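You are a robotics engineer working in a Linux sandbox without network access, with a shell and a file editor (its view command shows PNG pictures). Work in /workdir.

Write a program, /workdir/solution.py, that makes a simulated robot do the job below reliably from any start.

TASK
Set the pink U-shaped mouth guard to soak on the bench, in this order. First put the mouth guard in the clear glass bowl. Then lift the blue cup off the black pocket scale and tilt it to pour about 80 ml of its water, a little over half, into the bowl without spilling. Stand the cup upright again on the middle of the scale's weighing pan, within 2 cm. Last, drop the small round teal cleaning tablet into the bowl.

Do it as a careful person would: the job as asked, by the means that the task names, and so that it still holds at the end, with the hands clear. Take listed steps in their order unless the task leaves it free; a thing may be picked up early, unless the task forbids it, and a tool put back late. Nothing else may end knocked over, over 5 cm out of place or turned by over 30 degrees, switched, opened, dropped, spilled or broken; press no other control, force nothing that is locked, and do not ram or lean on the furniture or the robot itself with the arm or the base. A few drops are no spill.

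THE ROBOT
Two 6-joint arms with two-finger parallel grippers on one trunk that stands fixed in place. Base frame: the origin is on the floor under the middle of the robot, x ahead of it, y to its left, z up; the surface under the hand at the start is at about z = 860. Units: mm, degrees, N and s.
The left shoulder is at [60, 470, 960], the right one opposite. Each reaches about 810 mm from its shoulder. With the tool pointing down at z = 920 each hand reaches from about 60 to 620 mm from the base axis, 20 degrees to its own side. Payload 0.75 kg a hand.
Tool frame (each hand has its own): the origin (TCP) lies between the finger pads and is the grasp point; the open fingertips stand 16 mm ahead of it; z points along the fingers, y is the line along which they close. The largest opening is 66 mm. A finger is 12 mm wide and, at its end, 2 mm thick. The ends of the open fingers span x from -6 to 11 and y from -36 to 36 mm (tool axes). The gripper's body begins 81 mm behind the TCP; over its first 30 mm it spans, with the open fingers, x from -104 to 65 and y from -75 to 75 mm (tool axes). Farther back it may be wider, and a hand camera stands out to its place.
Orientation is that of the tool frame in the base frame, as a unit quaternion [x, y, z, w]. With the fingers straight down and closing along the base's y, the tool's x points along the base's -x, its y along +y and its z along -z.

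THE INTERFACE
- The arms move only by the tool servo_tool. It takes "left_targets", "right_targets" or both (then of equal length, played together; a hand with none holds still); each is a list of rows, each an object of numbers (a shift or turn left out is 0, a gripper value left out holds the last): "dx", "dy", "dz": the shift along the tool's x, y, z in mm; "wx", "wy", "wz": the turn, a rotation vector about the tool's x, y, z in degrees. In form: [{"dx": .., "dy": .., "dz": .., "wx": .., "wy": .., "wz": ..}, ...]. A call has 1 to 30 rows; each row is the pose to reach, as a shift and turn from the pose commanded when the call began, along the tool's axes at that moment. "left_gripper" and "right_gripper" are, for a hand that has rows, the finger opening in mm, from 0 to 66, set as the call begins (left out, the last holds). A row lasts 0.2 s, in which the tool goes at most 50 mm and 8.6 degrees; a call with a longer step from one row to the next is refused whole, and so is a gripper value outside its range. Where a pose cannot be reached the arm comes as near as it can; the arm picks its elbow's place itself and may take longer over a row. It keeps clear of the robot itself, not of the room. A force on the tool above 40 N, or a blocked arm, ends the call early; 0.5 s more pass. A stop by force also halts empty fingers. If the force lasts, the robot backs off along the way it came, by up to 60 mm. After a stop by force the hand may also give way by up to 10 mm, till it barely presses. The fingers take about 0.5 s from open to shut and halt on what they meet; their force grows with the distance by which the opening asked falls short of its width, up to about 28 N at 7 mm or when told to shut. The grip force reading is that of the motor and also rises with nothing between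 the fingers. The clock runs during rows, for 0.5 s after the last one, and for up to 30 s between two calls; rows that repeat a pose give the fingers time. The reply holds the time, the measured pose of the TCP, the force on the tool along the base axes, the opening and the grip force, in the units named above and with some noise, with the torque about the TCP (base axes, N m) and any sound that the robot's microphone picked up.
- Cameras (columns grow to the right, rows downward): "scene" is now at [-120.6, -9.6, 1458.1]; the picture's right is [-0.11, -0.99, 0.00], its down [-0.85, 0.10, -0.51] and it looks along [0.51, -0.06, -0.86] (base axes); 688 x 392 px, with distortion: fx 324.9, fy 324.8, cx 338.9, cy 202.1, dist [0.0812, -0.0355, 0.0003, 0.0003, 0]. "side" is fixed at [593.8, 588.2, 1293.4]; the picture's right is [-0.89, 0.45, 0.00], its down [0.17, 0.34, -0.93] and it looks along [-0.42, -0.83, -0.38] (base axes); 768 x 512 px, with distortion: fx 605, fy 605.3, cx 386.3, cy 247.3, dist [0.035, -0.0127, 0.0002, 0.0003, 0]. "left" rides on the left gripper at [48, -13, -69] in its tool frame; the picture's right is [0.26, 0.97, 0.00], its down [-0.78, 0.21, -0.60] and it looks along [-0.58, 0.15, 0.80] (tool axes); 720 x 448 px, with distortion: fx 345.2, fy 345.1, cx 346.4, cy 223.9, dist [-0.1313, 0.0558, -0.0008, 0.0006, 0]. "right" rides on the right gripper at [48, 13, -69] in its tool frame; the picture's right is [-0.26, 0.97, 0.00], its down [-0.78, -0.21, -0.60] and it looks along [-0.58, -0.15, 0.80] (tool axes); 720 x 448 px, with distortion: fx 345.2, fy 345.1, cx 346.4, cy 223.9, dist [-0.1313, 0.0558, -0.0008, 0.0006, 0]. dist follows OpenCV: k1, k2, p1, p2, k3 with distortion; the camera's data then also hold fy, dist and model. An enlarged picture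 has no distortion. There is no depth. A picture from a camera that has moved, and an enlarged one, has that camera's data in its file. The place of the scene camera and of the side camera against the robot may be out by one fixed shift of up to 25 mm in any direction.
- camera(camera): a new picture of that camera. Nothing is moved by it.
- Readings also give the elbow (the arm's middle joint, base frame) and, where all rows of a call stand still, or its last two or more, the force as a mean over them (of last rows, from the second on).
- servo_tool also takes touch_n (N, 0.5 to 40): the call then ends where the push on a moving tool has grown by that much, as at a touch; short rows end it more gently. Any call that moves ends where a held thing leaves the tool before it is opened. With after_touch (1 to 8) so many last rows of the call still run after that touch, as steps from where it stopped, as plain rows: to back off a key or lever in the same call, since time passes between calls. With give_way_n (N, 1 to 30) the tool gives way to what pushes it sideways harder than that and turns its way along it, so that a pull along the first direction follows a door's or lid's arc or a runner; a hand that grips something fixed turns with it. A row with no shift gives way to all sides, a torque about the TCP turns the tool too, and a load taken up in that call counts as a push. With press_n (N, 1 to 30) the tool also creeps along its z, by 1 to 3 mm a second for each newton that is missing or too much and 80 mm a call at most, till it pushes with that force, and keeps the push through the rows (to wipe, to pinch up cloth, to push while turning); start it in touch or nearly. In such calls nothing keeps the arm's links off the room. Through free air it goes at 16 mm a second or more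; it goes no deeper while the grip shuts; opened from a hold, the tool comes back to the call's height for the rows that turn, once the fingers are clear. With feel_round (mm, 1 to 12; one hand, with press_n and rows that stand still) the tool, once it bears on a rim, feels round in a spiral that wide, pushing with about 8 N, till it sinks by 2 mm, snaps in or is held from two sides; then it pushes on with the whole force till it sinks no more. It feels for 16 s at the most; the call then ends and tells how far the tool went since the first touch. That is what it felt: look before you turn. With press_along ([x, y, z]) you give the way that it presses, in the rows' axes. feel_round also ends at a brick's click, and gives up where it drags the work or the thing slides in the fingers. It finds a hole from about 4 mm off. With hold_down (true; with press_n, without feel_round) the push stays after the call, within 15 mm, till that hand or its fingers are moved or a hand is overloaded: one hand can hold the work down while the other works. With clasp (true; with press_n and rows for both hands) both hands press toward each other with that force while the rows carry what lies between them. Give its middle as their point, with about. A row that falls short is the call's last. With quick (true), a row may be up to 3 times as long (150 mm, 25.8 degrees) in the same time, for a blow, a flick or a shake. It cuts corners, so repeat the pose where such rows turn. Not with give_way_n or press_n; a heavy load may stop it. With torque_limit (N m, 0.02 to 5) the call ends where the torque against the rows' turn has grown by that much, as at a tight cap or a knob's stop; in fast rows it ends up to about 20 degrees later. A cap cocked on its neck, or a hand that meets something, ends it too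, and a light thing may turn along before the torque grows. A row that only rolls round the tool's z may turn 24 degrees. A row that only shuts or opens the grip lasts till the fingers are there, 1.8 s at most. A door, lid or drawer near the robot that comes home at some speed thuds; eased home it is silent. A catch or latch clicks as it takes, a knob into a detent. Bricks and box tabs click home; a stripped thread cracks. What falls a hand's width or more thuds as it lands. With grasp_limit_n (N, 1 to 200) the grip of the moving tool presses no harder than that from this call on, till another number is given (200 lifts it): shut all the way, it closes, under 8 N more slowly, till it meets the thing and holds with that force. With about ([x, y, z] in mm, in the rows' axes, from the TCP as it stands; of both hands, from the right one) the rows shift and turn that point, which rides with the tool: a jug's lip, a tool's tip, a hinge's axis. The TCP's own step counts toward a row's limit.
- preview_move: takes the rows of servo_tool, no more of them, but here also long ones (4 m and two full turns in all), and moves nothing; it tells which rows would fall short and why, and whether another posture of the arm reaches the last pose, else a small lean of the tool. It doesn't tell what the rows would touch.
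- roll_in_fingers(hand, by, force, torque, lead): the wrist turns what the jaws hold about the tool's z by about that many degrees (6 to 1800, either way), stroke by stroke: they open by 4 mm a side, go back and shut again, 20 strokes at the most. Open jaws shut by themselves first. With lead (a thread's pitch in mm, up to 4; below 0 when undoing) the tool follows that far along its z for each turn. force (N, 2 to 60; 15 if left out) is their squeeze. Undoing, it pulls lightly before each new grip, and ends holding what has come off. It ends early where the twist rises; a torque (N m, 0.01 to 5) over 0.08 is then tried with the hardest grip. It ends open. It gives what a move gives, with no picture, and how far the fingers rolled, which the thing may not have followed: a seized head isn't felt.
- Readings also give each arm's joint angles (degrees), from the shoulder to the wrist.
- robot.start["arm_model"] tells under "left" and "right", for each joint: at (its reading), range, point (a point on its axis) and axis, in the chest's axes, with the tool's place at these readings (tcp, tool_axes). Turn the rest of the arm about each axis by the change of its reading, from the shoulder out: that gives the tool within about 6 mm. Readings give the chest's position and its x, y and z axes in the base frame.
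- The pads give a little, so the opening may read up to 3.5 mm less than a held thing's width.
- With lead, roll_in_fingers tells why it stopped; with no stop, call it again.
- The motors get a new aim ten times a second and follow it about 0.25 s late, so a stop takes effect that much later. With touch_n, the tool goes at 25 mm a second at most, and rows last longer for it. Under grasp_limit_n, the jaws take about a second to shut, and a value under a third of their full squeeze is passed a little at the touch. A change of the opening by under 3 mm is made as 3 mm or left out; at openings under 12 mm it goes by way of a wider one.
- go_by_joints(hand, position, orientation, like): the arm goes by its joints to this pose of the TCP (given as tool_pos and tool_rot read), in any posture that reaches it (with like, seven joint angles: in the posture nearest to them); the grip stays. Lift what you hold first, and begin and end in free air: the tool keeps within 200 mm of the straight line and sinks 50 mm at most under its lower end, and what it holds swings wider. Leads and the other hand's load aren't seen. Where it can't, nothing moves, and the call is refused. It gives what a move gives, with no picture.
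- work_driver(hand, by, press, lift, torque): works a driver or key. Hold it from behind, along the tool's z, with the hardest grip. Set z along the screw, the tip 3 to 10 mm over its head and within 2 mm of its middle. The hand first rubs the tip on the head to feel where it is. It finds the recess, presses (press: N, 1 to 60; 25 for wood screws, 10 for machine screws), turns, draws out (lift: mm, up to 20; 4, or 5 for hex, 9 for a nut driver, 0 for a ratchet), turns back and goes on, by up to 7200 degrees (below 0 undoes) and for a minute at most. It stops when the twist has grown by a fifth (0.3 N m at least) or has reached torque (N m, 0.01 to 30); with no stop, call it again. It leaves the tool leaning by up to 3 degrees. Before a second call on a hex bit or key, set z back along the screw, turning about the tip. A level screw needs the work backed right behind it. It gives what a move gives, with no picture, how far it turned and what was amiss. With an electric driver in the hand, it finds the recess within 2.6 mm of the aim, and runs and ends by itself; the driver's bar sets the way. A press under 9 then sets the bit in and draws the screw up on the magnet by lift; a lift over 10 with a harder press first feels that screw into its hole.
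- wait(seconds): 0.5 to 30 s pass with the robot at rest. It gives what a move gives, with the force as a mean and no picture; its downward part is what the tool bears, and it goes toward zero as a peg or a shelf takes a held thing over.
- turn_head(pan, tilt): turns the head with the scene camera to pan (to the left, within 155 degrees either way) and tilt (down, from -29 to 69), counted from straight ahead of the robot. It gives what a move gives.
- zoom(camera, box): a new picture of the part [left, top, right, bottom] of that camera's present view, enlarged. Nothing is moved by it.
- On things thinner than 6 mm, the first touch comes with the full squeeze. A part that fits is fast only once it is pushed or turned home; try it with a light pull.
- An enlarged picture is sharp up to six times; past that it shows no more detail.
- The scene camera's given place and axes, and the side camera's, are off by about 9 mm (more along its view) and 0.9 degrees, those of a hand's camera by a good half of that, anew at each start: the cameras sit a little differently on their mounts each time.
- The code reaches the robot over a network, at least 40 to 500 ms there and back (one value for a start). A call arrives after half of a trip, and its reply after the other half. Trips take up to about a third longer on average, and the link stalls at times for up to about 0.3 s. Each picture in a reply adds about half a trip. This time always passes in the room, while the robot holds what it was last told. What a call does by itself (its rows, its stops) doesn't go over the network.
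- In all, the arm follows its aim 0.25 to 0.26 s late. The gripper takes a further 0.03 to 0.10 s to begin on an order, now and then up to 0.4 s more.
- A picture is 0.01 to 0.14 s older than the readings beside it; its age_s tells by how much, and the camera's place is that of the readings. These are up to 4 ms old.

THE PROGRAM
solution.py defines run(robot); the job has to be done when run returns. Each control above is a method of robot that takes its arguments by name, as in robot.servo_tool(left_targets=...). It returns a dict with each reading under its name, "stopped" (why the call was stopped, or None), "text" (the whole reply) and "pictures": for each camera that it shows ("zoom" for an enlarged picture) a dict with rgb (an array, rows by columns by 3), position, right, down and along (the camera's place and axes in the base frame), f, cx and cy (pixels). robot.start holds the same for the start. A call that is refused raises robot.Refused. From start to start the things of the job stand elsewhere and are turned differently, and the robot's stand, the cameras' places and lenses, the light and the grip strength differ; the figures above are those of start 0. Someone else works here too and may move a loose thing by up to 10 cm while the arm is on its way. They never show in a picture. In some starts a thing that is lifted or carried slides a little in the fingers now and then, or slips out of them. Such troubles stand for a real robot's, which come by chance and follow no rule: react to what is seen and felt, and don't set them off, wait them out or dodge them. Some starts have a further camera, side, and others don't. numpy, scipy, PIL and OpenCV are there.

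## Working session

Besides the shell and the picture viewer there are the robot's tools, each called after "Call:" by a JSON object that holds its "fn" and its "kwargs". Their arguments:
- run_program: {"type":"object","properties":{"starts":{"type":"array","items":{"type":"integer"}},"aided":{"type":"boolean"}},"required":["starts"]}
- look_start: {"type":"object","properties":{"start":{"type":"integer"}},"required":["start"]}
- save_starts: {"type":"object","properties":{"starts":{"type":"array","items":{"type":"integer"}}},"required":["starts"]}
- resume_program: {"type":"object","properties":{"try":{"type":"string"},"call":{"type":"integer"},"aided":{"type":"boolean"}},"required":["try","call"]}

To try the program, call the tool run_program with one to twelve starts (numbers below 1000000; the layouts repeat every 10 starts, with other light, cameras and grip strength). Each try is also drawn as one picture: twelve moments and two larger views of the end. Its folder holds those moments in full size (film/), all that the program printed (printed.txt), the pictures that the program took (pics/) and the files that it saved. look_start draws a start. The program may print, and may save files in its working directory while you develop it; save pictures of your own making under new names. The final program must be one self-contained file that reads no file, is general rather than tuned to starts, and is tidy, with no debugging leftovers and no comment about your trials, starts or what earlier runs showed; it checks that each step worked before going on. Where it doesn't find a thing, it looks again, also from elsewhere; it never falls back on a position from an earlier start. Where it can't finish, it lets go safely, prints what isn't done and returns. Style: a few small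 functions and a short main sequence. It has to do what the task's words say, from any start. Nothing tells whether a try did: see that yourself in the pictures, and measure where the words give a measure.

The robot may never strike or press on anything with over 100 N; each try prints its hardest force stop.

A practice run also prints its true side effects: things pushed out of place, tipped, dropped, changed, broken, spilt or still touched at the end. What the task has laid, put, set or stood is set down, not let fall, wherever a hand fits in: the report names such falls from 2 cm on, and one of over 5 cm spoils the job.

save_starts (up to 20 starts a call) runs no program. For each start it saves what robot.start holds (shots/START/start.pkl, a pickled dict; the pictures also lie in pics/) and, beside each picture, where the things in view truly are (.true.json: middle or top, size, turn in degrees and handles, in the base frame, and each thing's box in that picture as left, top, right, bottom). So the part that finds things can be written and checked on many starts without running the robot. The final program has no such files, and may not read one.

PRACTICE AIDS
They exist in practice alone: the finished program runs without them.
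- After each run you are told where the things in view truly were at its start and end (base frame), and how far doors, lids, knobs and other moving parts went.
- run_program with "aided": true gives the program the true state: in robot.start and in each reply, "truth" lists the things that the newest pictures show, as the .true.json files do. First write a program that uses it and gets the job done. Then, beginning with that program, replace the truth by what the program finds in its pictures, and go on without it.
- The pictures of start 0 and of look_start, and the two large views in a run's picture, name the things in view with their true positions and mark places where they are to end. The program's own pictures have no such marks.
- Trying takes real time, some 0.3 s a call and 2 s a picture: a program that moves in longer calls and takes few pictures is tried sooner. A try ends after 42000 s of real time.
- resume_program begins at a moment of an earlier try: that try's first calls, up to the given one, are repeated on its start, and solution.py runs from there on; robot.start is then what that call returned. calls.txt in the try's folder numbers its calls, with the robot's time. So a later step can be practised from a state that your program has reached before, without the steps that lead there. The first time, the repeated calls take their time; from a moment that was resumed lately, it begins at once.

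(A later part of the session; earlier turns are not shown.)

View /tmp/scenes0.png

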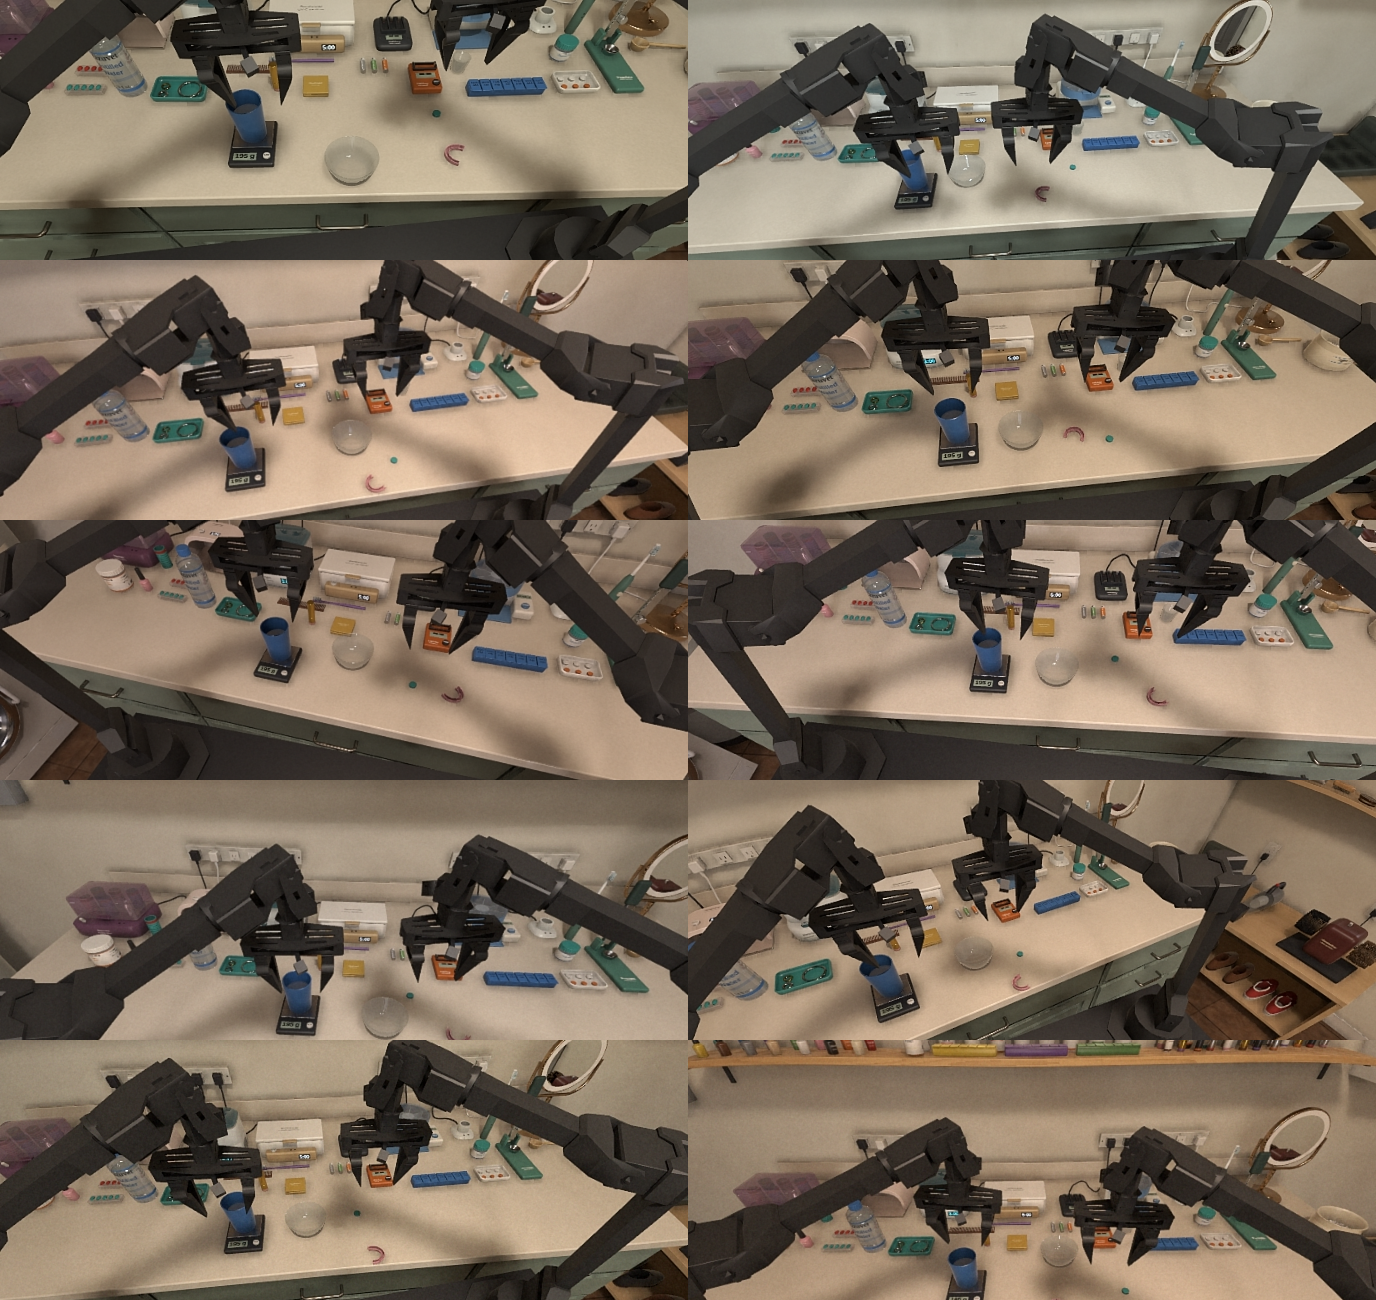

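View /tmp/scenes1.png

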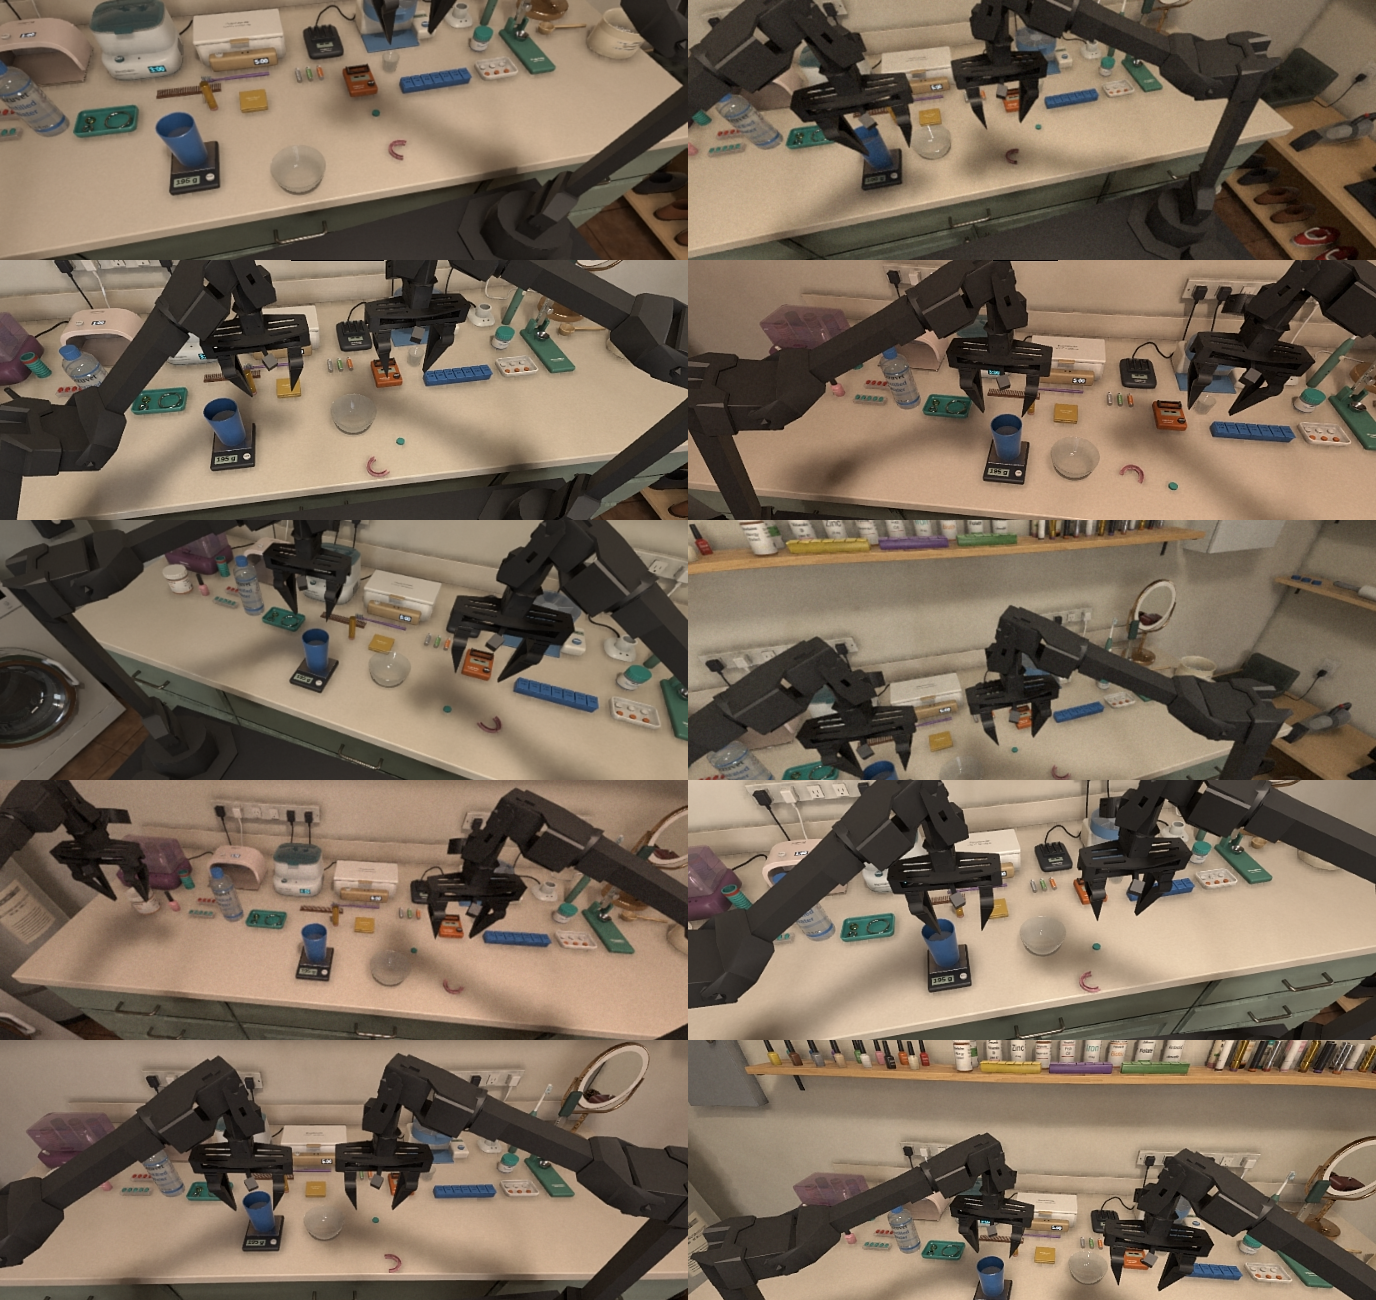

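```bash
cd /workdir; cat > solution.py <<'E'
import numpy as np
def run(robot):
    s=robot.start
    T={t['name']:t for t in s['truth']} if isinstance(s.get('truth'),list) else s.get('truth')
    print(type(s.get('truth')), s.get('truth'))
    print([m for m in dir(robot) if not m.startswith('_')])
    for cam,box in [('side',[270,320,440,512]),('side',[290,270,410,360]),('side',[190,250,320,310]),('scene',[215,80,295,175]),('left',[300,115,450,320]),('right',[240,10,340,110]),('right',[300,160,350,210])]:
        r=robot.zoom(camera=cam,box=box)
        print(r['text'])
        print({k:(v if k!='rgb' else v.shape) for k,v in r['pictures']['zoom'].items()})
    r=robot.wait(seconds=1)
    print(r)
E
```

```text
(no output)
```

Call:
{"fn": "run_program", "kwargs": {"starts": [0], "aided": true}}

```text
start 0: the program ran to its end; ended at 8 s after 8 calls; force stops 0; side effects: none; picture: runs/002_start0/film.png
truly, at the start (base frame, mm): mouth guard middle [326.0, -324.0, 865.0], turned 149.0 degrees; glass blending bowl middle [308.0, -86.0, 885.0], turned 104.0 degrees; rinse cup middle [424.0, 125.0, 927.0], turned -95.0 degrees; pocket scale pan top [424.0, 125.0, 879.0], turned -95.0 degrees; cleaning tablet middle [454.0, -318.0, 864.0], turned 163.0 degrees; tare button middle [357.0, 96.0, 879.0], slid to -0.0 (shut 0.0, open 3.0); pocket scale middle [404.0, 126.0, 869.0], turned -95.0 degrees; battery test button middle [541.0, -335.0, 883.0], slid to -0.0 (shut 0.0, open 3.0); sunday morning lid middle [518.0, -427.0, 884.0], turned to -0.0 degrees (shut 0.0, open 110.0); monday morning lid middle [515.0, -453.0, 884.0], turned to -0.0 degrees (shut 0.0, open 110.0); battery tester middle [575.0, -315.0, 877.0], turned -95.0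 degrees; tuesday morning lid middle [513.0, -479.0, 884.0], turned to -0.0 degrees (shut 0.0, open 110.0); lipstick cap middle [589.0, 70.0, 910.0], turned -95.0 degrees; wednesday morning lid middle [511.0, -505.0, 884.0], turned to -0.0 degrees (shut 0.0, open 110.0); lipstick middle [589.0, 70.0, 893.0], turned -95.0 degrees; morning pill organizer middle [513.0, -506.0, 871.0], turned -95.0 degrees
truly, at the end (base frame, mm): mouth guard middle [326.0, -324.0, 865.0], turned 149.0 degrees; glass blending bowl middle [308.0, -86.0, 885.0], turned 104.0 degrees; rinse cup middle [424.0, 125.0, 927.0], turned -95.0 degrees; pocket scale pan top [424.0, 125.0, 879.0], turned -95.0 degrees; cleaning tablet middle [454.0, -318.0, 864.0], turned 163.0 degrees; tare button middle [357.0, 96.0, 879.0], slid to -0.0 (shut 0.0, open 3.0); pocket scale middle [404.0, 126.0, 869.0], turned -95.0 degrees; battery test button middle [541.0, -335.0, 883.0], slid to -0.0 (shut 0.0, open 3.0); sunday morning lid middle [518.0, -427.0, 884.0], turned to -0.0 degrees (shut 0.0, open 110.0); monday morning lid middle [515.0, -453.0, 884.0], turned to -0.0 degrees (shut 0.0, open 110.0); battery tester middle [575.0, -315.0, 877.0], turned -95.0 degrees; tuesday morning lid middle [513.0, -479.0, 884.0], turned to -0.0 degrees (shut 0.0, open 110.0); lipstick cap middle [589.0, 70.0, 910.0], turned -95.0 degrees; wednesday morning lid middle [511.0, -505.0, 884.0], turned to -0.0 degrees (shut 0.0, open 110.0); lipstick middle [589.0, 70.0, 893.0], turned -95.0 degrees; morning pill organizer middle [513.0, -506.0, 871.0], turned -95.0 degrees
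truly, parts that move: tare button slides from 0 (shut) to 3 (open) mm: -0 at the start, -0 to -0 on the way, -0 at the end; battery test button slides from 0 (shut) to 3 (open) mm: -0 at the start, -0 to -0 on the way, -0 at the end; sunday morning lid turns from 0 (shut) to 110 (open) degrees: -0 at the start, -0 to -0 on the way, -0 at the end; monday morning lid turns from 0 (shut) to 110 (open) degrees: -0 at the start, -0 to -0 on the way, -0 at the end; tuesday morning lid turns from 0 (shut) to 110 (open) degrees: -0 at the start, -0 to -0 on the way, -0 at the end; wednesday morning lid turns from 0 (shut) to 110 (open) degrees: -0 at the start, -0 to -0 on the way, -0 at the end
blending bowl', 'centre': [308.0, -86.0, 885.0], 'size': [116.0, 116.0, 51.0], 'yaw': 104.0, 'tilt': 0, 'foot_top_z': [860.0, 911.0]}, {'name': 'rinse cup', 'centre': [424.0, 125.0, 927.0], 'size': [72.0, 68.0, 95.0], 'yaw': -95.0, 'tilt': 0, 'foot_top_z': [879.0, 974.0]}, {'name': 'pocket scale pan', 'top': [424.0, 125.0, 879.0], 'size': [86.0, 78.0], 'yaw': -95.0}, {'name': 'cleaning tablet', 'centre': [454.0, -318.0, 864.0], 'size': [20.0, 20.0, 8.0], 'yaw': 163.0, 'tilt': 0, 'foot_top_z': [860.0, 868.0]}, {'name': 'tare button', 'centre': [357.0, 96.0, 879.0], 'handles': [[357.0, 96.0, 881.0]], 'moves': 'slides', 'axis': [0.0, 0.0, -1.0], 'now': -0.0, 'shut_open': [0.0, 3.0]}, {'name': 'pocket scale', 'centre': [404.0, 126.0, 869.0], 'size': [100.0, 130.0, 19.0], 'yaw': -95.0, 'tilt': 0, 'foot_top_z': [860.0, 879.0]}, {'name': 'battery test button', 'centre': [541.0, -335.0, 883.0], 'handles': [[541.0, -335.0, 885.0]], 'moves': 'slides', 'axis': [0.0, 0.0, -1.0], 'now': -0.0, 'shut_open': [0.0, 3.0]}, {'name': 'sunday morning lid', 'centre': [518.0, -427.0, 884.0], 'handles': [[498.0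, -425.0, 884.0]], 'moves': 'turns', 'axis': [0.09, 1.0, 0.0], 'pivot': [538.0, -428.0, 882.0], 'now': -0.0, 'shut_open': [0.0, 110.0]}, {'name': 'monday morning lid', 'centre': [515.0, -453.0, 884.0], 'handles': [[496.0, -451.0, 884.0]], 'moves': 'turns', 'axis': [0.09, 1.0, 0.0], 'pivot': [536.0, -455.0, 882.0], 'now': -0.0, 'shut_open': [0.0, 110.0]}, {'name': 'battery tester', 'centre': [575.0, -315.0, 877.0], 'size': [75.0, 100.0, 34.0], 'yaw': -95.0, 'tilt': 0, 'foot_top_z': [860.0, 893.0]}, {'name': 'tuesday morning lid', 'centre': [513.0, -479.0, 884.0], 'handles': [[494.0, -477.0, 884.0]], 'moves': 'turns', 'axis': [0.09, 1.0, 0.0], 'pivot': [533.0, -481.0, 882.0], 'now': -0.0, 'shut_open': [0.0, 110.0]}, {'name': 'lipstick cap', 'centre': [589.0, 70.0, 910.0], 'size': [21.0, 21.0, 47.0], 'yaw': -95.0, 'tilt': 0, 'foot_top_z': [886.0, 933.0]}, {'name': 'wednesday morning lid', 'centre': [511.0, -505.0, 884.0], 'handles': [[491.0, -504.0, 884.0]], 'moves': 'turns', 'axis': [0.09, 1.0, 0.0], 'pivot': [531.0, -507.0, 882.0], 'now': -0.0, 'shut_open': [0.0, 110.0]}, {'name': 'lipstick', 'centre': [589.0, 70.0, 893.0], 'size': [21.0, 21.0, 66.0], 'yaw': -95.0, 'tilt': 0, 'foot_top_z': [860.0, 926.0]}, {'name': 'morning pill organizer', 'centre': [513.0, -506.0, 871.0], 'size': [186.0, 36.0, 22.0], 'yaw': -95.0, 'tilt': 0, 'foot_top_z': [860.0, 882.0]}], 'pictures': {}}
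```

```bash
cd /workdir; ls -R runs/002_start0; cut -c1-600 runs/002_start0/printed.txt; cat runs/002_start0/calls.txt; python3 -c "
from PIL import Image
import glob
fs=sorted(glob.glob('runs/002_start0/pics/*zoom*.png'))
ims=[Image.open(f).convert('RGB') for f in fs]
print([i.size for i in ims])
W=Image.new('RGB',(1800,1200))
for i,im in enumerate(ims):
    im.thumbnail((600,400)); W.paste(im,((i%3)*600,(i//3)*400))
W.save('/tmp/m.png')
"
```

```text
runs/002_start0:
calls.txt
film
film.png
pics
printed.txt
solution.py

runs/002_start0/film:
00_0s.png
01_0s.png
02_0s.png
03_7s.png
04_7s.png
05_7s.png
06_7s.png
07_7s.png
08_7s.png
09_8s.png
10_8s.png
11_8s.png

runs/002_start0/pics:
000_left.json
000_left.png
000_right.json
000_right.png
000_scene.json
000_scene.png
000_side.json
000_side.png
001_zoom.json
001_zoom.png
002_zoom.json
002_zoom.png
003_zoom.json
003_zoom.png
004_zoom.json
004_zoom.png
005_zoom.json
005_zoom.png
006_zoom.json
006_zoom.png
007_zoom.json
007_zoom.png
<class 'list'> [{'name': 'mouth guard', 'centre': [326.0, -324.0, 865.0], 'size': [55.0, 42.0, 10.0], 'yaw': 149.0, 'tilt': 0, 'foot_top_z': [860.0, 870.0]}, {'name': 'glass blending bowl', 'centre': [308.0, -86.0, 885.0], 'size': [116.0, 116.0, 51.0], 'yaw': 104.0, 'tilt': 0, 'foot_top_z': [860.0, 911.0]}, {'name': 'rinse cup', 'centre': [424.0, 125.0, 927.0], 'size': [72.0, 68.0, 95.0], 'yaw': -95.0, 'tilt': 0, 'foot_top_z': [879.0, 974.0]}, {'name': 'pocket scale pan', 'top': [424.0, 125.0, 879.0], 'size': [86.0, 78.0], 'yaw': -95.0}, {'name': 'cleaning tablet', 'centre': [454.0, -318.0, 86
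['Refused', 'start']
2.69 times; it has an f, cx and cy of its own
{'position': array([ 593.8,  588.2, 1293.4]), 'right': array([-0.8933,  0.4494,  0.    ]), 'down': array([ 0.1687,  0.3354, -0.9269]), 'along': array([-0.4165, -0.828 , -0.3754]), 'f': 1628.1, 'cx': 468.0, 'cy': -195.4, 'age_s': 0.115, 'rgb': (512, 768, 3)}
5.70 times; it has an f, cx and cy of its own
{'position': array([ 593.8,  588.2, 1293.4]), 'right': array([-0.8933,  0.4494,  0.    ]), 'down': array([ 0.1687,  0.3354, -0.9269]), 'along': array([-0.4165, -0.828 , -0.3754]), 'f': 3449.2, 'cx': 590.7, 'cy': -129.5, 'age_s': 0.105, 'rgb': (512, 768, 3)}
5.94 times; it has an f, cx and cy of its own
{'position': array([ 593.8,  588.2, 1293.4]), 'right': array([-0.8933,  0.4494,  0.    ]), 'down': array([ 0.1687,  0.3354, -0.9269]), 'along': array([-0.4165, -0.828 , -0.3754]), 'f': 3592.2, 'cx': 1161.4, 'cy': 62.1, 'age_s': 0.095, 'rgb': (512, 768, 3)}
4.14 times; it has an f, cx and cy of its own
{'position': array([-120.6,   -9.6, 1458.1]), 'right': array([-0.1112, -0.9938,  0.    ]), 'down': array([-0.8532,  0.0955, -0.5128]), 'along': array([ 0.5096, -0.057 , -0.8585]), 'f': 1344.7, 'cx': 687.3, 'cy': 499.6, 'age_s': 0.088, 'rgb': (389, 688, 3)}
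2.15 times; it has an f, cx and cy of its own
{'position': array([ 234.6,   59. , 1185.3]), 'right': array([-0.2537,  0.9672,  0.0139]), 'down': array([0.7808, 0.1963, 0.5931]), 'along': array([ 0.571 ,  0.1614, -0.8049]), 'f': 740.5, 'cx': 296.7, 'cy': 239.0, 'age_s': 0.103, 'rgb': (450, 720, 3)}
4.07 times; it has an f, cx and cy of its own
{'position': array([ 276.8, -250.8, 1185.7]), 'right': array([ 0.255 ,  0.9669, -0.0103]), 'down': array([ 0.7805, -0.1995,  0.5926]), 'along': array([ 0.5709, -0.1592, -0.8055]), 'f': 1406.2, 'cx': 602.4, 'cy': 920.2, 'age_s': 0.105, 'rgb': (450, 720, 3)}
8.92 times; it has an f, cx and cy of its own
{'position': array([ 276.8, -250.8, 1185.7]), 'right': array([ 0.255 ,  0.9669, -0.0103]), 'down': array([ 0.7805, -0.1995,  0.5926]), 'along': array([ 0.5709, -0.1592, -0.8055]), 'f': 3080.6, 'cx': 552.1, 'cy': 573.7, 'age_s': 0.099, 'rgb': (450, 720, 3)}
{'stopped': None, 'text': 'time: 7.2\nleft_tool_pos: [281.4, 72.1, 1114.9]\nleft_tool_rot: [0.001, 1.0, 0.006, -0.004]\nleft_force: [-2.5, 3.0, -2.1]\nleft_mean force: [-2.56, 3.08, -2.76]\nleft_moment: [-0.17, -0.19, 0.01]\nleft_width: 65.9\nleft_grip_force: 0.1\nleft_joint angles: [60.9, 24.2, 0.0, 45.2, 0.1, 111.4, 60.8]\nleft_elbow: [145.9, 314.8, 1209.1]\nright_tool_pos: [324.9, -264.2, 1116.4]\nright_tool_rot: [-0.001, 1.0, -0.004, -0.004]\nright_force: [-0.6, -0.9, -0.6]\nright_mean force: [-0.34, -0.24, -0.91]\nright_moment: [0.17, -0.27, -0.02]\nright_width: 65.9\nright_grip_force: 0.
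1 0.3 s zoom
2 1.1 s zoom
3 1.8 s zoom
4 2.5 s zoom
5 3.3 s zoom
6 4.0 s zoom
7 4.9 s zoom
8 7.2 s wait
[(768, 512), (768, 512), (768, 512), (688, 389), (720, 450), (720, 450), (720, 450)]
```

View /tmp/m.png

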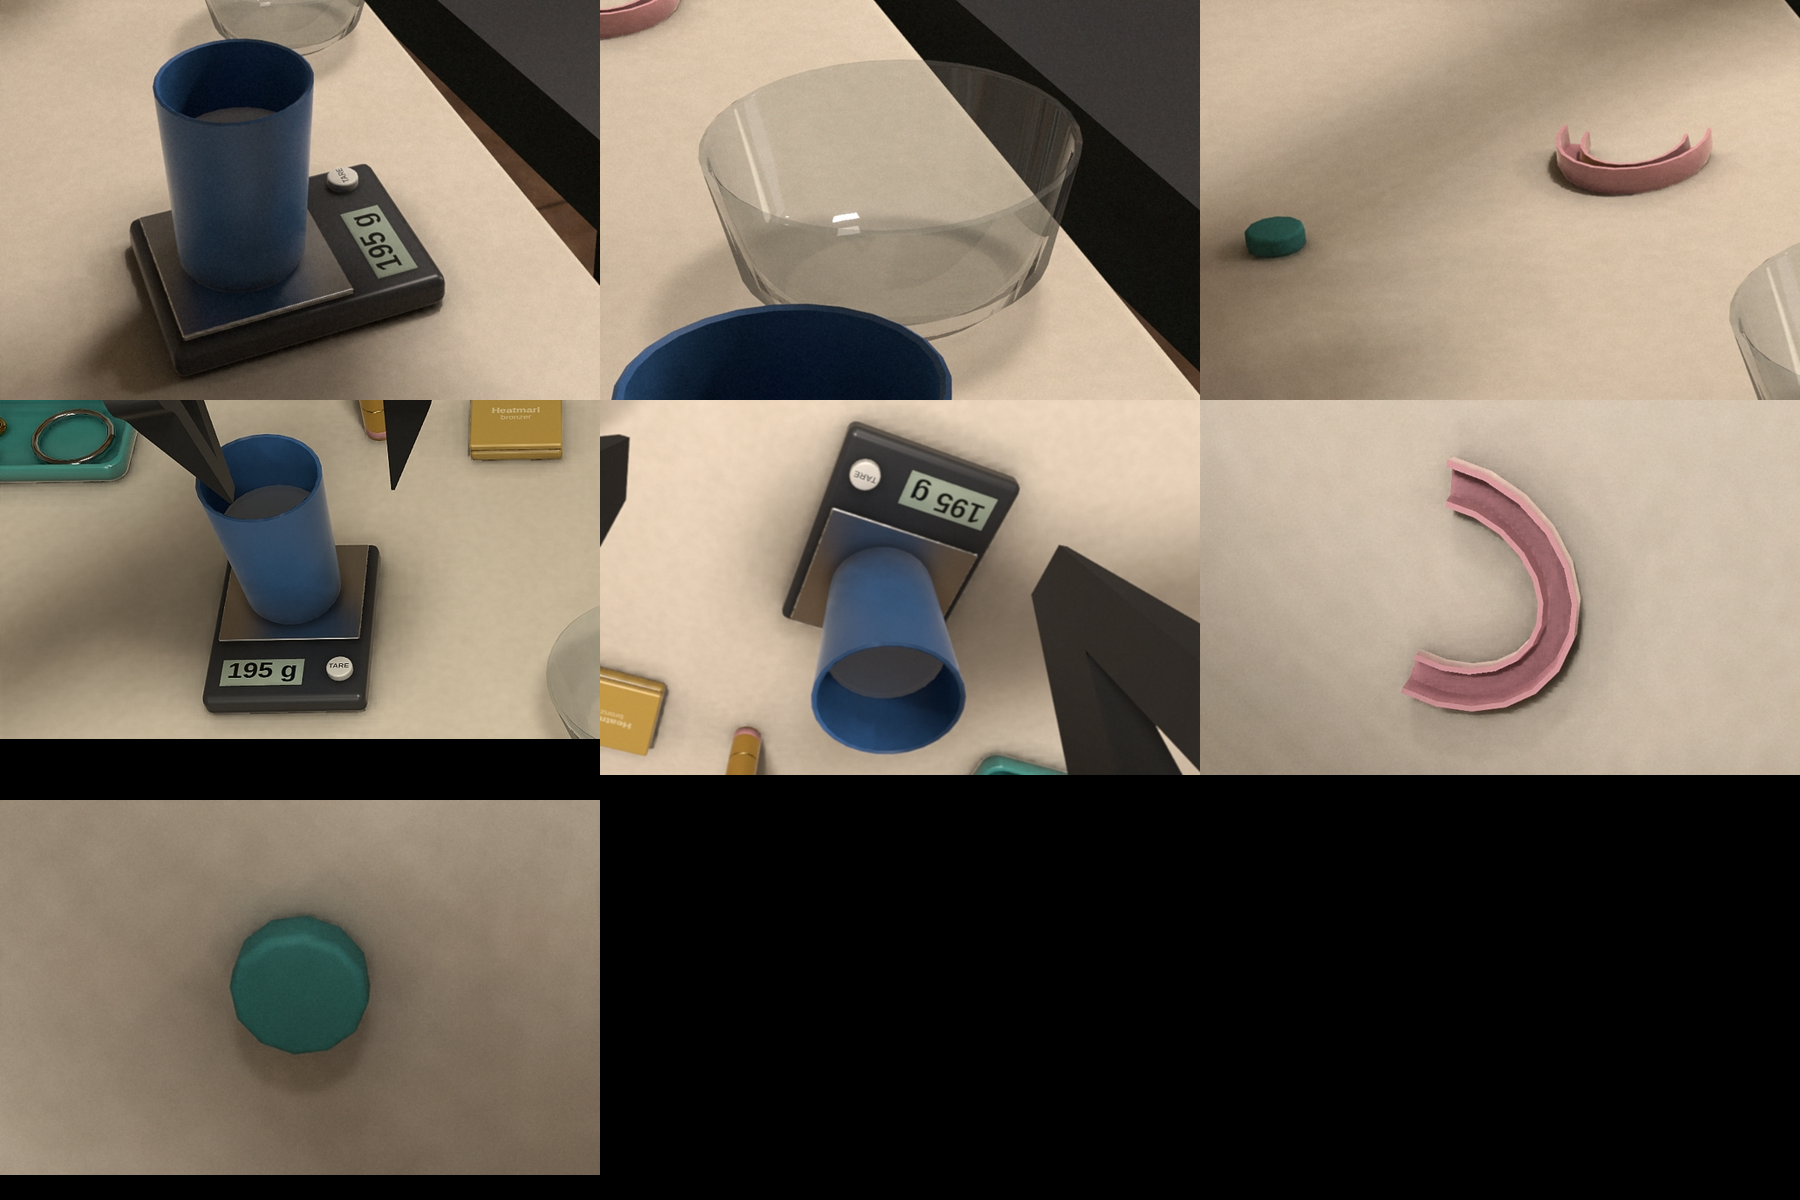

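```bash
cd /workdir; cat > solution.py <<'E'
import numpy as np, cv2
def proj(p,X):
    d=np.array(X,float)-p['position']
    z=d@p['along']
    return np.array([p['cx']+p['f']*(d@p['right'])/z, p['cy']+p['f']*(d@p['down'])/z])
def run(robot):
    s=robot.start
    T={t['name']:t for t in s['truth']}
    c=T['rinse cup']['centre']
    r=robot.wait(seconds=3)
    print(list(s['pictures']))
    for cam,h in [('scene',45),('side',95)]:
        if cam in s['pictures']:
            u,v=proj(s['pictures'][cam],[c[0]-10,c[1],c[2]-10])
            H,W=s['pictures'][cam]['rgb'].shape[:2]
            r=robot.zoom(camera=cam,box=[int(max(0,u-h)),int(max(0,v-h)),int(min(W,u+h)),int(min(H,v+h))])
E
```

```text
(no output)
```

Call:
{"fn": "run_program", "kwargs": {"starts": [3,13,23,33,43,10], "aided": true}}

```text
start 3: the program ran to its end; ended at 4 s after 3 calls; force stops 0; side effects: none; picture: runs/003_start3/film.png
truly, at the start (base frame, mm): mouth guard middle [353.0, -203.0, 865.0], turned 67.0 degrees; glass blending bowl middle [356.0, -58.0, 885.0], turned -16.0 degrees; rinse cup middle [373.0, 105.0, 927.0], turned -90.0 degrees; pocket scale pan top [373.0, 105.0, 879.0], turned -90.0 degrees; cleaning tablet middle [325.0, -291.0, 864.0], turned 6.0 degrees; tare button middle [309.0, 71.0, 879.0], slid to -0.0 (shut 0.0, open 3.0); pocket scale middle [353.0, 105.0, 869.0], turned -90.0 degrees; lipstick cap middle [543.0, 66.0, 910.0], turned -90.0 degrees; lipstick middle [543.0, 66.0, 893.0], turned -90.0 degrees; bronzer compact lid middle [543.0, -34.0, 872.0], turned to -0.0 degrees (shut 0.0, open 120.0); battery test button middle [531.0, -341.0, 883.0], slid to -0.0 (shut 0.0, open 3.0); bronzer compact middle [543.0,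 -34.0, 864.0], turned -90.0 degrees; battery tester middle [563.0, -319.0, 877.0], turned -90.0 degrees; battery contact spring middle [592.0, -293.0, 887.0], slid to -0.0 (shut 0.0, open 3.0); sunday morning lid middle [516.0, -435.0, 884.0], turned to -0.0 degrees (shut 0.0, open 110.0); bangle middle [532.0, 284.0, 867.0], turned -90.0 degrees
truly, at the end (base frame, mm): mouth guard middle [353.0, -203.0, 865.0], turned 67.0 degrees; glass blending bowl middle [356.0, -58.0, 885.0], turned -16.0 degrees; rinse cup middle [373.0, 105.0, 927.0], turned -90.0 degrees; pocket scale pan top [373.0, 105.0, 879.0], turned -90.0 degrees; cleaning tablet middle [325.0, -291.0, 864.0], turned 6.0 degrees; tare button middle [309.0, 71.0, 879.0], slid to -0.0 (shut 0.0, open 3.0); pocket scale middle [353.0, 105.0, 869.0], turned -90.0 degrees; lipstick cap middle [543.0, 66.0, 910.0], turned -90.0 degrees; lipstick middle [543.0, 66.0, 893.0], turned -90.0 degrees; bronzer compact lid middle [543.0, -34.0, 872.0], turned to -0.0 degrees (shut 0.0, open 120.0); battery test button middle [531.0, -341.0, 883.0], slid to -0.0 (shut 0.0, open 3.0); bronzer compact middle [543.0, -34.0, 864.0], turned -90.0 degrees; battery tester middle [563.0, -319.0, 877.0], turned -90.0 degrees; battery contact spring middle [592.0, -293.0, 887.0], slid to -0.0 (shut 0.0, open 3.0); sunday morning lid middle [516.0, -435.0, 884.0], turned to -0.0 degrees (shut 0.0, open 110.0); bangle middle [532.0, 284.0, 867.0], turned -90.0 degrees
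truly, parts that move: tare button slides from 0 (shut) to 3 (open) mm: -0 at the start, -0 to -0 on the way, -0 at the end; bronzer compact lid turns from 0 (shut) to 120 (open) degrees: -0 at the start, -0 to -0 on the way, -0 at the end; battery test button slides from 0 (shut) to 3 (open) mm: -0 at the start, -0 to -0 on the way, -0 at the end; battery contact spring slides from 0 (shut) to 3 (open) mm: -0 at the start, -0 to -0 on the way, -0 at the end; sunday morning lid turns from 0 (shut) to 110 (open) degrees: -0 at the start, -0 to -0 on the way, -0 at the end
['scene', 'right', 'left', 'side']

start 13: the program ran to its end; ended at 5 s after 3 calls; force stops 0; side effects: none; picture: runs/003_start13/film.png
truly, at the start (base frame, mm): mouth guard middle [353.0, -203.0, 865.0], turned 67.0 degrees; glass blending bowl middle [356.0, -58.0, 885.0], turned -16.0 degrees; rinse cup middle [373.0, 105.0, 927.0], turned -90.0 degrees; pocket scale pan top [373.0, 105.0, 879.0], turned -90.0 degrees; cleaning tablet middle [325.0, -291.0, 864.0], turned 6.0 degrees; tare button middle [309.0, 71.0, 879.0], slid to -0.0 (shut 0.0, open 3.0); pocket scale middle [353.0, 105.0, 869.0], turned -90.0 degrees; battery test button middle [531.0, -341.0, 883.0], slid to -0.0 (shut 0.0, open 3.0); lipstick cap middle [543.0, 66.0, 910.0], turned -90.0 degrees; sunday morning lid middle [516.0, -435.0, 884.0], turned to -0.0 degrees (shut 0.0, open 110.0); lipstick middle [543.0, 66.0, 893.0], turned -90.0 degrees; battery tester middle [563.0, -319.0, 877.0], turned -90.0 degrees; monday morning lid middle [516.0, -462.0, 884.0], turned to -0.0 degrees (shut 0.0, open 110.0); bronzer compact lid middle [543.0, -34.0, 872.0], turned to -0.0 degrees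 (shut 0.0, open 120.0); tuesday morning lid middle [516.0, -488.0, 884.0], turned to -0.0 degrees (shut 0.0, open 110.0); bronzer compact middle [543.0, -34.0, 864.0], turned -90.0 degrees
truly, at the end (base frame, mm): mouth guard middle [353.0, -203.0, 865.0], turned 67.0 degrees; glass blending bowl middle [356.0, -58.0, 885.0], turned -16.0 degrees; rinse cup middle [373.0, 105.0, 927.0], turned -90.0 degrees; pocket scale pan top [373.0, 105.0, 879.0], turned -90.0 degrees; cleaning tablet middle [325.0, -291.0, 864.0], turned 6.0 degrees; tare button middle [309.0, 71.0, 879.0], slid to -0.0 (shut 0.0, open 3.0); pocket scale middle [353.0, 105.0, 869.0], turned -90.0 degrees; battery test button middle [531.0, -341.0, 883.0], slid to -0.0 (shut 0.0, open 3.0); lipstick cap middle [543.0, 66.0, 910.0], turned -90.0 degrees; sunday morning lid middle [516.0, -435.0, 884.0], turned to -0.0 degrees (shut 0.0, open 110.0); lipstick middle [543.0, 66.0, 893.0], turned -90.0 degrees; battery tester middle [563.0, -319.0, 877.0], turned -90.0 degrees; monday morning lid middle [516.0, -462.0, 884.0], turned to -0.0 degrees (shut 0.0, open 110.0); bronzer compact lid middle [543.0, -34.0, 872.0], turned to -0.0 degrees (shut 0.0, open 120.0); tuesday morning lid middle [516.0, -488.0, 884.0], turned to -0.0 degrees (shut 0.0, open 110.0); bronzer compact middle [543.0, -34.0, 864.0], turned -90.0 degrees
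truly, parts that move: tare button slides from 0 (shut) to 3 (open) mm: -0 at the start, -0 to -0 on the way, -0 at the end; battery test button slides from 0 (shut) to 3 (open) mm: -0 at the start, -0 to -0 on the way, -0 at the end; sunday morning lid turns from 0 (shut) to 110 (open) degrees: -0 at the start, -0 to -0 on the way, -0 at the end; monday morning lid turns from 0 (shut) to 110 (open) degrees: -0 at the start, -0 to -0 on the way, -0 at the end; bronzer compact lid turns from 0 (shut) to 120 (open) degrees: -0 at the start, -0 to -0 on the way, -0 at the end; tuesday morning lid turns from 0 (shut) to 110 (open) degrees: -0 at the start, -0 to -0 on the way, -0 at the end
['scene', 'right', 'left', 'side']

start 23: the program ran to its end; ended at 4 s after 3 calls; force stops 0; side effects: none; picture: runs/003_start23/film.png
truly, at the start (base frame, mm): mouth guard middle [353.0, -203.0, 865.0], turned 67.0 degrees; glass blending bowl middle [356.0, -58.0, 885.0], turned -16.0 degrees; rinse cup middle [373.0, 105.0, 927.0], turned -90.0 degrees; pocket scale pan top [373.0, 105.0, 879.0], turned -90.0 degrees; cleaning tablet middle [325.0, -291.0, 864.0], turned 6.0 degrees; tare button middle [309.0, 71.0, 879.0], slid to -0.0 (shut 0.0, open 3.0); pocket scale middle [353.0, 105.0, 869.0], turned -90.0 degrees; lipstick cap middle [543.0, 66.0, 910.0], turned -90.0 degrees; lipstick middle [543.0, 66.0, 893.0], turned -90.0 degrees; bronzer compact lid middle [543.0, -34.0, 872.0], turned to -0.0 degrees (shut 0.0, open 120.0); bronzer compact middle [543.0, -34.0, 864.0], turned -90.0 degrees; battery test button middle [531.0, -341.0, 883.0], slid to -0.0 (shut 0.0, open 3.0); bangle middle [532.0, 284.0, 867.0], turned -90.0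 degrees; jewelry dish middle [532.0, 306.0, 868.0], turned -90.0 degrees; comb middle [618.0, 126.0, 862.0], turned 0.0 degrees; battery tester middle [563.0, -319.0, 877.0], turned -90.0 degrees
truly, at the end (base frame, mm): mouth guard middle [353.0, -203.0, 865.0], turned 67.0 degrees; glass blending bowl middle [356.0, -58.0, 885.0], turned -16.0 degrees; rinse cup middle [373.0, 105.0, 927.0], turned -90.0 degrees; pocket scale pan top [373.0, 105.0, 879.0], turned -90.0 degrees; cleaning tablet middle [325.0, -291.0, 864.0], turned 6.0 degrees; tare button middle [309.0, 71.0, 879.0], slid to -0.0 (shut 0.0, open 3.0); pocket scale middle [353.0, 105.0, 869.0], turned -90.0 degrees; lipstick cap middle [543.0, 66.0, 910.0], turned -90.0 degrees; lipstick middle [543.0, 66.0, 893.0], turned -90.0 degrees; bronzer compact lid middle [543.0, -34.0, 872.0], turned to -0.0 degrees (shut 0.0, open 120.0); bronzer compact middle [543.0, -34.0, 864.0], turned -90.0 degrees; battery test button middle [531.0, -341.0, 883.0], slid to -0.0 (shut 0.0, open 3.0); bangle middle [532.0, 284.0, 867.0], turned -90.0 degrees; jewelry dish middle [532.0, 306.0, 868.0], turned -90.0 degrees; comb middle [618.0, 126.0, 862.0], turned 0.0 degrees; battery tester middle [563.0, -319.0, 877.0], turned -90.0 degrees
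truly, parts that move: tare button slides from 0 (shut) to 3 (open) mm: -0 at the start, -0 to -0 on the way, -0 at the end; bronzer compact lid turns from 0 (shut) to 120 (open) degrees: -0 at the start, -0 to -0 on the way, -0 at the end; battery test button slides from 0 (shut) to 3 (open) mm: -0 at the start, -0 to -0 on the way, -0 at the end
['scene', 'right', 'left', 'side']

start 33: the program ran to its end; ended at 4 s after 3 calls; force stops 0; side effects: none; picture: runs/003_start33/film.png
truly, at the start (base frame, mm): mouth guard middle [353.0, -203.0, 865.0], turned 67.0 degrees; glass blending bowl middle [356.0, -58.0, 885.0], turned -16.0 degrees; rinse cup middle [373.0, 105.0, 927.0], turned -90.0 degrees; pocket scale pan top [373.0, 105.0, 879.0], turned -90.0 degrees; cleaning tablet middle [325.0, -291.0, 864.0], turned 6.0 degrees; distilled water bottle cap middle [542.0, 426.0, 1021.0], turned -90.0 degrees; distilled water bottle middle [542.0, 426.0, 943.0], turned -90.0 degrees; press-on nail strip middle [532.0, 536.0, 866.0], turned -90.0 degrees; silver ring middle [514.0, 346.0, 867.0], turned -90.0 degrees; nail polish cap middle [552.0, 636.0, 913.0], turned -90.0 degrees; gold ring middle [544.0, 346.0, 866.0], turned -90.0 degrees; nail polish bottle middle [552.0, 636.0, 878.0], turned -90.0 degrees; jewelry dish middle [532.0, 306.0, 868.0], turned -90.0 degrees; press-on nail strip middle [602.0, 536.0, 866.0], turned -90.0 degrees; bangle middle [532.0, 284.0, 867.0], turned -90.0 degrees; cotton balls jar lid middle [542.0, 726.0, 923.0], turned -90.0 degrees
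truly, at the end (base frame, mm): mouth guard middle [353.0, -203.0, 865.0], turned 67.0 degrees; glass blending bowl middle [356.0, -58.0, 885.0], turned -16.0 degrees; rinse cup middle [373.0, 105.0, 927.0], turned -90.0 degrees; pocket scale pan top [373.0, 105.0, 879.0], turned -90.0 degrees; cleaning tablet middle [325.0, -291.0, 864.0], turned 6.0 degrees; distilled water bottle cap middle [542.0, 426.0, 1021.0], turned -90.0 degrees; distilled water bottle middle [542.0, 426.0, 943.0], turned -90.0 degrees; press-on nail strip middle [532.0, 536.0, 866.0], turned -90.0 degrees; silver ring middle [514.0, 346.0, 867.0], turned -90.0 degrees; nail polish cap middle [552.0, 636.0, 913.0], turned -90.0 degrees; gold ring middle [544.0, 346.0, 866.0], turned -90.0 degrees; nail polish bottle middle [552.0, 636.0, 878.0], turned -90.0 degrees; jewelry dish middle [532.0, 306.0, 868.0], turned -90.0 degrees; press-on nail strip middle [602.0, 536.0, 866.0], turned -90.0 degrees; bangle middle [532.0, 284.0, 867.0], turned -90.0 degrees; cotton balls jar lid middle [542.0, 726.0, 923.0], turned -90.0 degrees
['scene', 'right', 'left', 'side']

start 43: the program ran to its end; ended at 4 s after 3 calls; force stops 0; side effects: none; picture: runs/003_start43/film.png
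truly, at the start (base frame, mm): mouth guard middle [353.0, -203.0, 865.0], turned 67.0 degrees; glass blending bowl middle [356.0, -58.0, 885.0], turned -16.0 degrees; rinse cup middle [373.0, 105.0, 927.0], turned -90.0 degrees; pocket scale pan top [373.0, 105.0, 879.0], turned -90.0 degrees; cleaning tablet middle [325.0, -291.0, 864.0], turned 6.0 degrees; tare button middle [309.0, 71.0, 879.0], slid to -0.0 (shut 0.0, open 3.0); pocket scale middle [353.0, 105.0, 869.0], turned -90.0 degrees; lipstick cap middle [543.0, 66.0, 910.0], turned -90.0 degrees; lipstick middle [543.0, 66.0, 893.0], turned -90.0 degrees; bronzer compact lid middle [543.0, -34.0, 872.0], turned to -0.0 degrees (shut 0.0, open 120.0); bronzer compact middle [543.0, -34.0, 864.0], turned -90.0 degrees; battery test button middle [531.0, -341.0, 883.0], slid to -0.0 (shut 0.0, open 3.0); battery tester middle [563.0, -319.0, 877.0], turned -90.0 degrees; battery contact spring middle [592.0, -293.0, 887.0], slid to -0.0 (shut 0.0, open 3.0); sunday morning lid middle [516.0, -435.0, 884.0], turned to -0.0 degrees (shut 0.0, open 110.0); aa battery middle [623.0, -192.0, 866.0], turned -90.0 degrees
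truly, at the end (base frame, mm): mouth guard middle [353.0, -203.0, 865.0], turned 67.0 degrees; glass blending bowl middle [356.0, -58.0, 885.0], turned -16.0 degrees; rinse cup middle [373.0, 105.0, 927.0], turned -90.0 degrees; pocket scale pan top [373.0, 105.0, 879.0], turned -90.0 degrees; cleaning tablet middle [325.0, -291.0, 864.0], turned 6.0 degrees; tare button middle [309.0, 71.0, 879.0], slid to -0.0 (shut 0.0, open 3.0); pocket scale middle [353.0, 105.0, 869.0], turned -90.0 degrees; lipstick cap middle [543.0, 66.0, 910.0], turned -90.0 degrees; lipstick middle [543.0, 66.0, 893.0], turned -90.0 degrees; bronzer compact lid middle [543.0, -34.0, 872.0], turned to -0.0 degrees (shut 0.0, open 120.0); bronzer compact middle [543.0, -34.0, 864.0], turned -90.0 degrees; battery test button middle [531.0, -341.0, 883.0], slid to -0.0 (shut 0.0, open 3.0); battery tester middle [563.0, -319.0, 877.0], turned -90.0 degrees; battery contact spring middle [592.0, -293.0, 887.0], slid to -0.0 (shut 0.0, open 3.0); sunday morning lid middle [516.0, -435.0, 884.0], turned to -0.0 degrees (shut 0.0, open 110.0); aa battery middle [623.0, -192.0, 866.0], turned -90.0 degrees
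truly, parts that move: tare button slides from 0 (shut) to 3 (open) mm: -0 at the start, -0 to -0 on the way, -0 at the end; bronzer compact lid turns from 0 (shut) to 120 (open) degrees: -0 at the start, -0 to -0 on the way, -0 at the end; battery test button slides from 0 (shut) to 3 (open) mm: -0 at the start, -0 to -0 on the way, -0 at the end; battery contact spring slides from 0 (shut) to 3 (open) mm: -0 at the start, -0 to -0 on the way, -0 at the end; sunday morning lid turns from 0 (shut) to 110 (open) degrees: -0 at the start, -0 to -0 on the way, -0 at the end
['scene', 'right', 'left', 'side']

start 10: the program ran to its end; ended at 5 s after 3 calls; force stops 0; side effects: none; picture: runs/003_start10/film.png
truly, at the start (base frame, mm): mouth guard middle [326.0, -324.0, 865.0], turned 149.0 degrees; glass blending bowl middle [308.0, -86.0, 885.0], turned 104.0 degrees; rinse cup middle [424.0, 125.0, 927.0], turned -95.0 degrees; pocket scale pan top [424.0, 125.0, 879.0], turned -95.0 degrees; cleaning tablet middle [454.0, -318.0, 864.0], turned 163.0 degrees; distilled water bottle cap middle [621.0, 428.0, 1021.0], turned -95.0 degrees; battery test button middle [541.0, -335.0, 883.0], slid to -0.0 (shut 0.0, open 3.0); sunday morning lid middle [518.0, -427.0, 884.0], turned to -0.0 degrees (shut 0.0, open 110.0); monday morning lid middle [515.0, -453.0, 884.0], turned to -0.0 degrees (shut 0.0, open 110.0); distilled water bottle middle [621.0, 428.0, 943.0], turned -95.0 degrees; tuesday morning lid middle [513.0, -479.0, 884.0], turned to -0.0 degrees (shut 0.0, open 110.0); battery tester middle [575.0, -315.0, 877.0], turned -95.0 degrees; wednesday morning lid middle [511.0, -505.0, 884.0], turned to -0.0 degrees (shut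 0.0, open 110.0); silver ring middle [586.0, 351.0, 867.0], turned -95.0 degrees; morning pill organizer middle [513.0, -506.0, 871.0], turned -95.0 degrees; thursday morning lid middle [508.0, -532.0, 884.0], turned to -0.0 degrees (shut 0.0, open 110.0)
truly, at the end (base frame, mm): mouth guard middle [326.0, -324.0, 865.0], turned 149.0 degrees; glass blending bowl middle [308.0, -86.0, 885.0], turned 104.0 degrees; rinse cup middle [424.0, 125.0, 927.0], turned -95.0 degrees; pocket scale pan top [424.0, 125.0, 879.0], turned -95.0 degrees; cleaning tablet middle [454.0, -318.0, 864.0], turned 163.0 degrees; distilled water bottle cap middle [621.0, 428.0, 1021.0], turned -95.0 degrees; battery test button middle [541.0, -335.0, 883.0], slid to -0.0 (shut 0.0, open 3.0); sunday morning lid middle [518.0, -427.0, 884.0], turned to -0.0 degrees (shut 0.0, open 110.0); monday morning lid middle [515.0, -453.0, 884.0], turned to -0.0 degrees (shut 0.0, open 110.0); distilled water bottle middle [621.0, 428.0, 943.0], turned -95.0 degrees; tuesday morning lid middle [513.0, -479.0, 884.0], turned to -0.0 degrees (shut 0.0, open 110.0); battery tester middle [575.0, -315.0, 877.0], turned -95.0 degrees; wednesday morning lid middle [511.0, -505.0, 884.0], turned to -0.0 degrees (shut 0.0, open 110.0); silver ring middle [586.0, 351.0, 867.0], turned -95.0 degrees; morning pill organizer middle [513.0, -506.0, 871.0], turned -95.0 degrees; thursday morning lid middle [508.0, -532.0, 884.0], turned to -0.0 degrees (shut 0.0, open 110.0)
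truly, parts that move: battery test button slides from 0 (shut) to 3 (open) mm: -0 at the start, -0 to -0 on the way, -0 at the end; sunday morning lid turns from 0 (shut) to 110 (open) degrees: -0 at the start, -0 to -0 on the way, -0 at the end; monday morning lid turns from 0 (shut) to 110 (open) degrees: -0 at the start, -0 to -0 on the way, -0 at the end; tuesday morning lid turns from 0 (shut) to 110 (open) degrees: -0 at the start, -0 to -0 on the way, -0 at the end; wednesday morning lid turns from 0 (shut) to 110 (open) degrees: -0 at the start, -0 to -0 on the way, -0 at the end; thursday morning lid turns from 0 (shut) to 110 (open) degrees: -0 at the start, -0 to -0 on the way, -0 at the end
['scene', 'right', 'left', 'side']
```

```bash
cd /workdir; cat > mont.py <<'E'
import sys
from PIL import Image, ImageDraw
# usage: mont.py out cols w files...
out,cols,w=sys.argv[1],int(sys.argv[2]),int(sys.argv[3]); fs=sys.argv[4:]
ims=[Image.open(f).convert('RGB') for f in fs]
ims=[i.resize((w,int(i.height*w/i.width)),Image.LANCZOS) for i in ims]
h=max(i.height for i in ims); rows=(len(ims)+cols-1)//cols
W=Image.new('RGB',(cols*w,rows*h))
for k,(i,f) in enumerate(zip(ims,fs)):
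    ImageDraw.Draw(i).text((2,2),'/'.join(f.split('/')[-3::2]),fill=(255,255,0))
    W.paste(i,((k%cols)*w,(k//cols)*h))
W.save(out)
E
python3 mont.py /tmp/m.png 4 400 runs/003_start*/pics/*zoom.png
```

```text
(no output)
```

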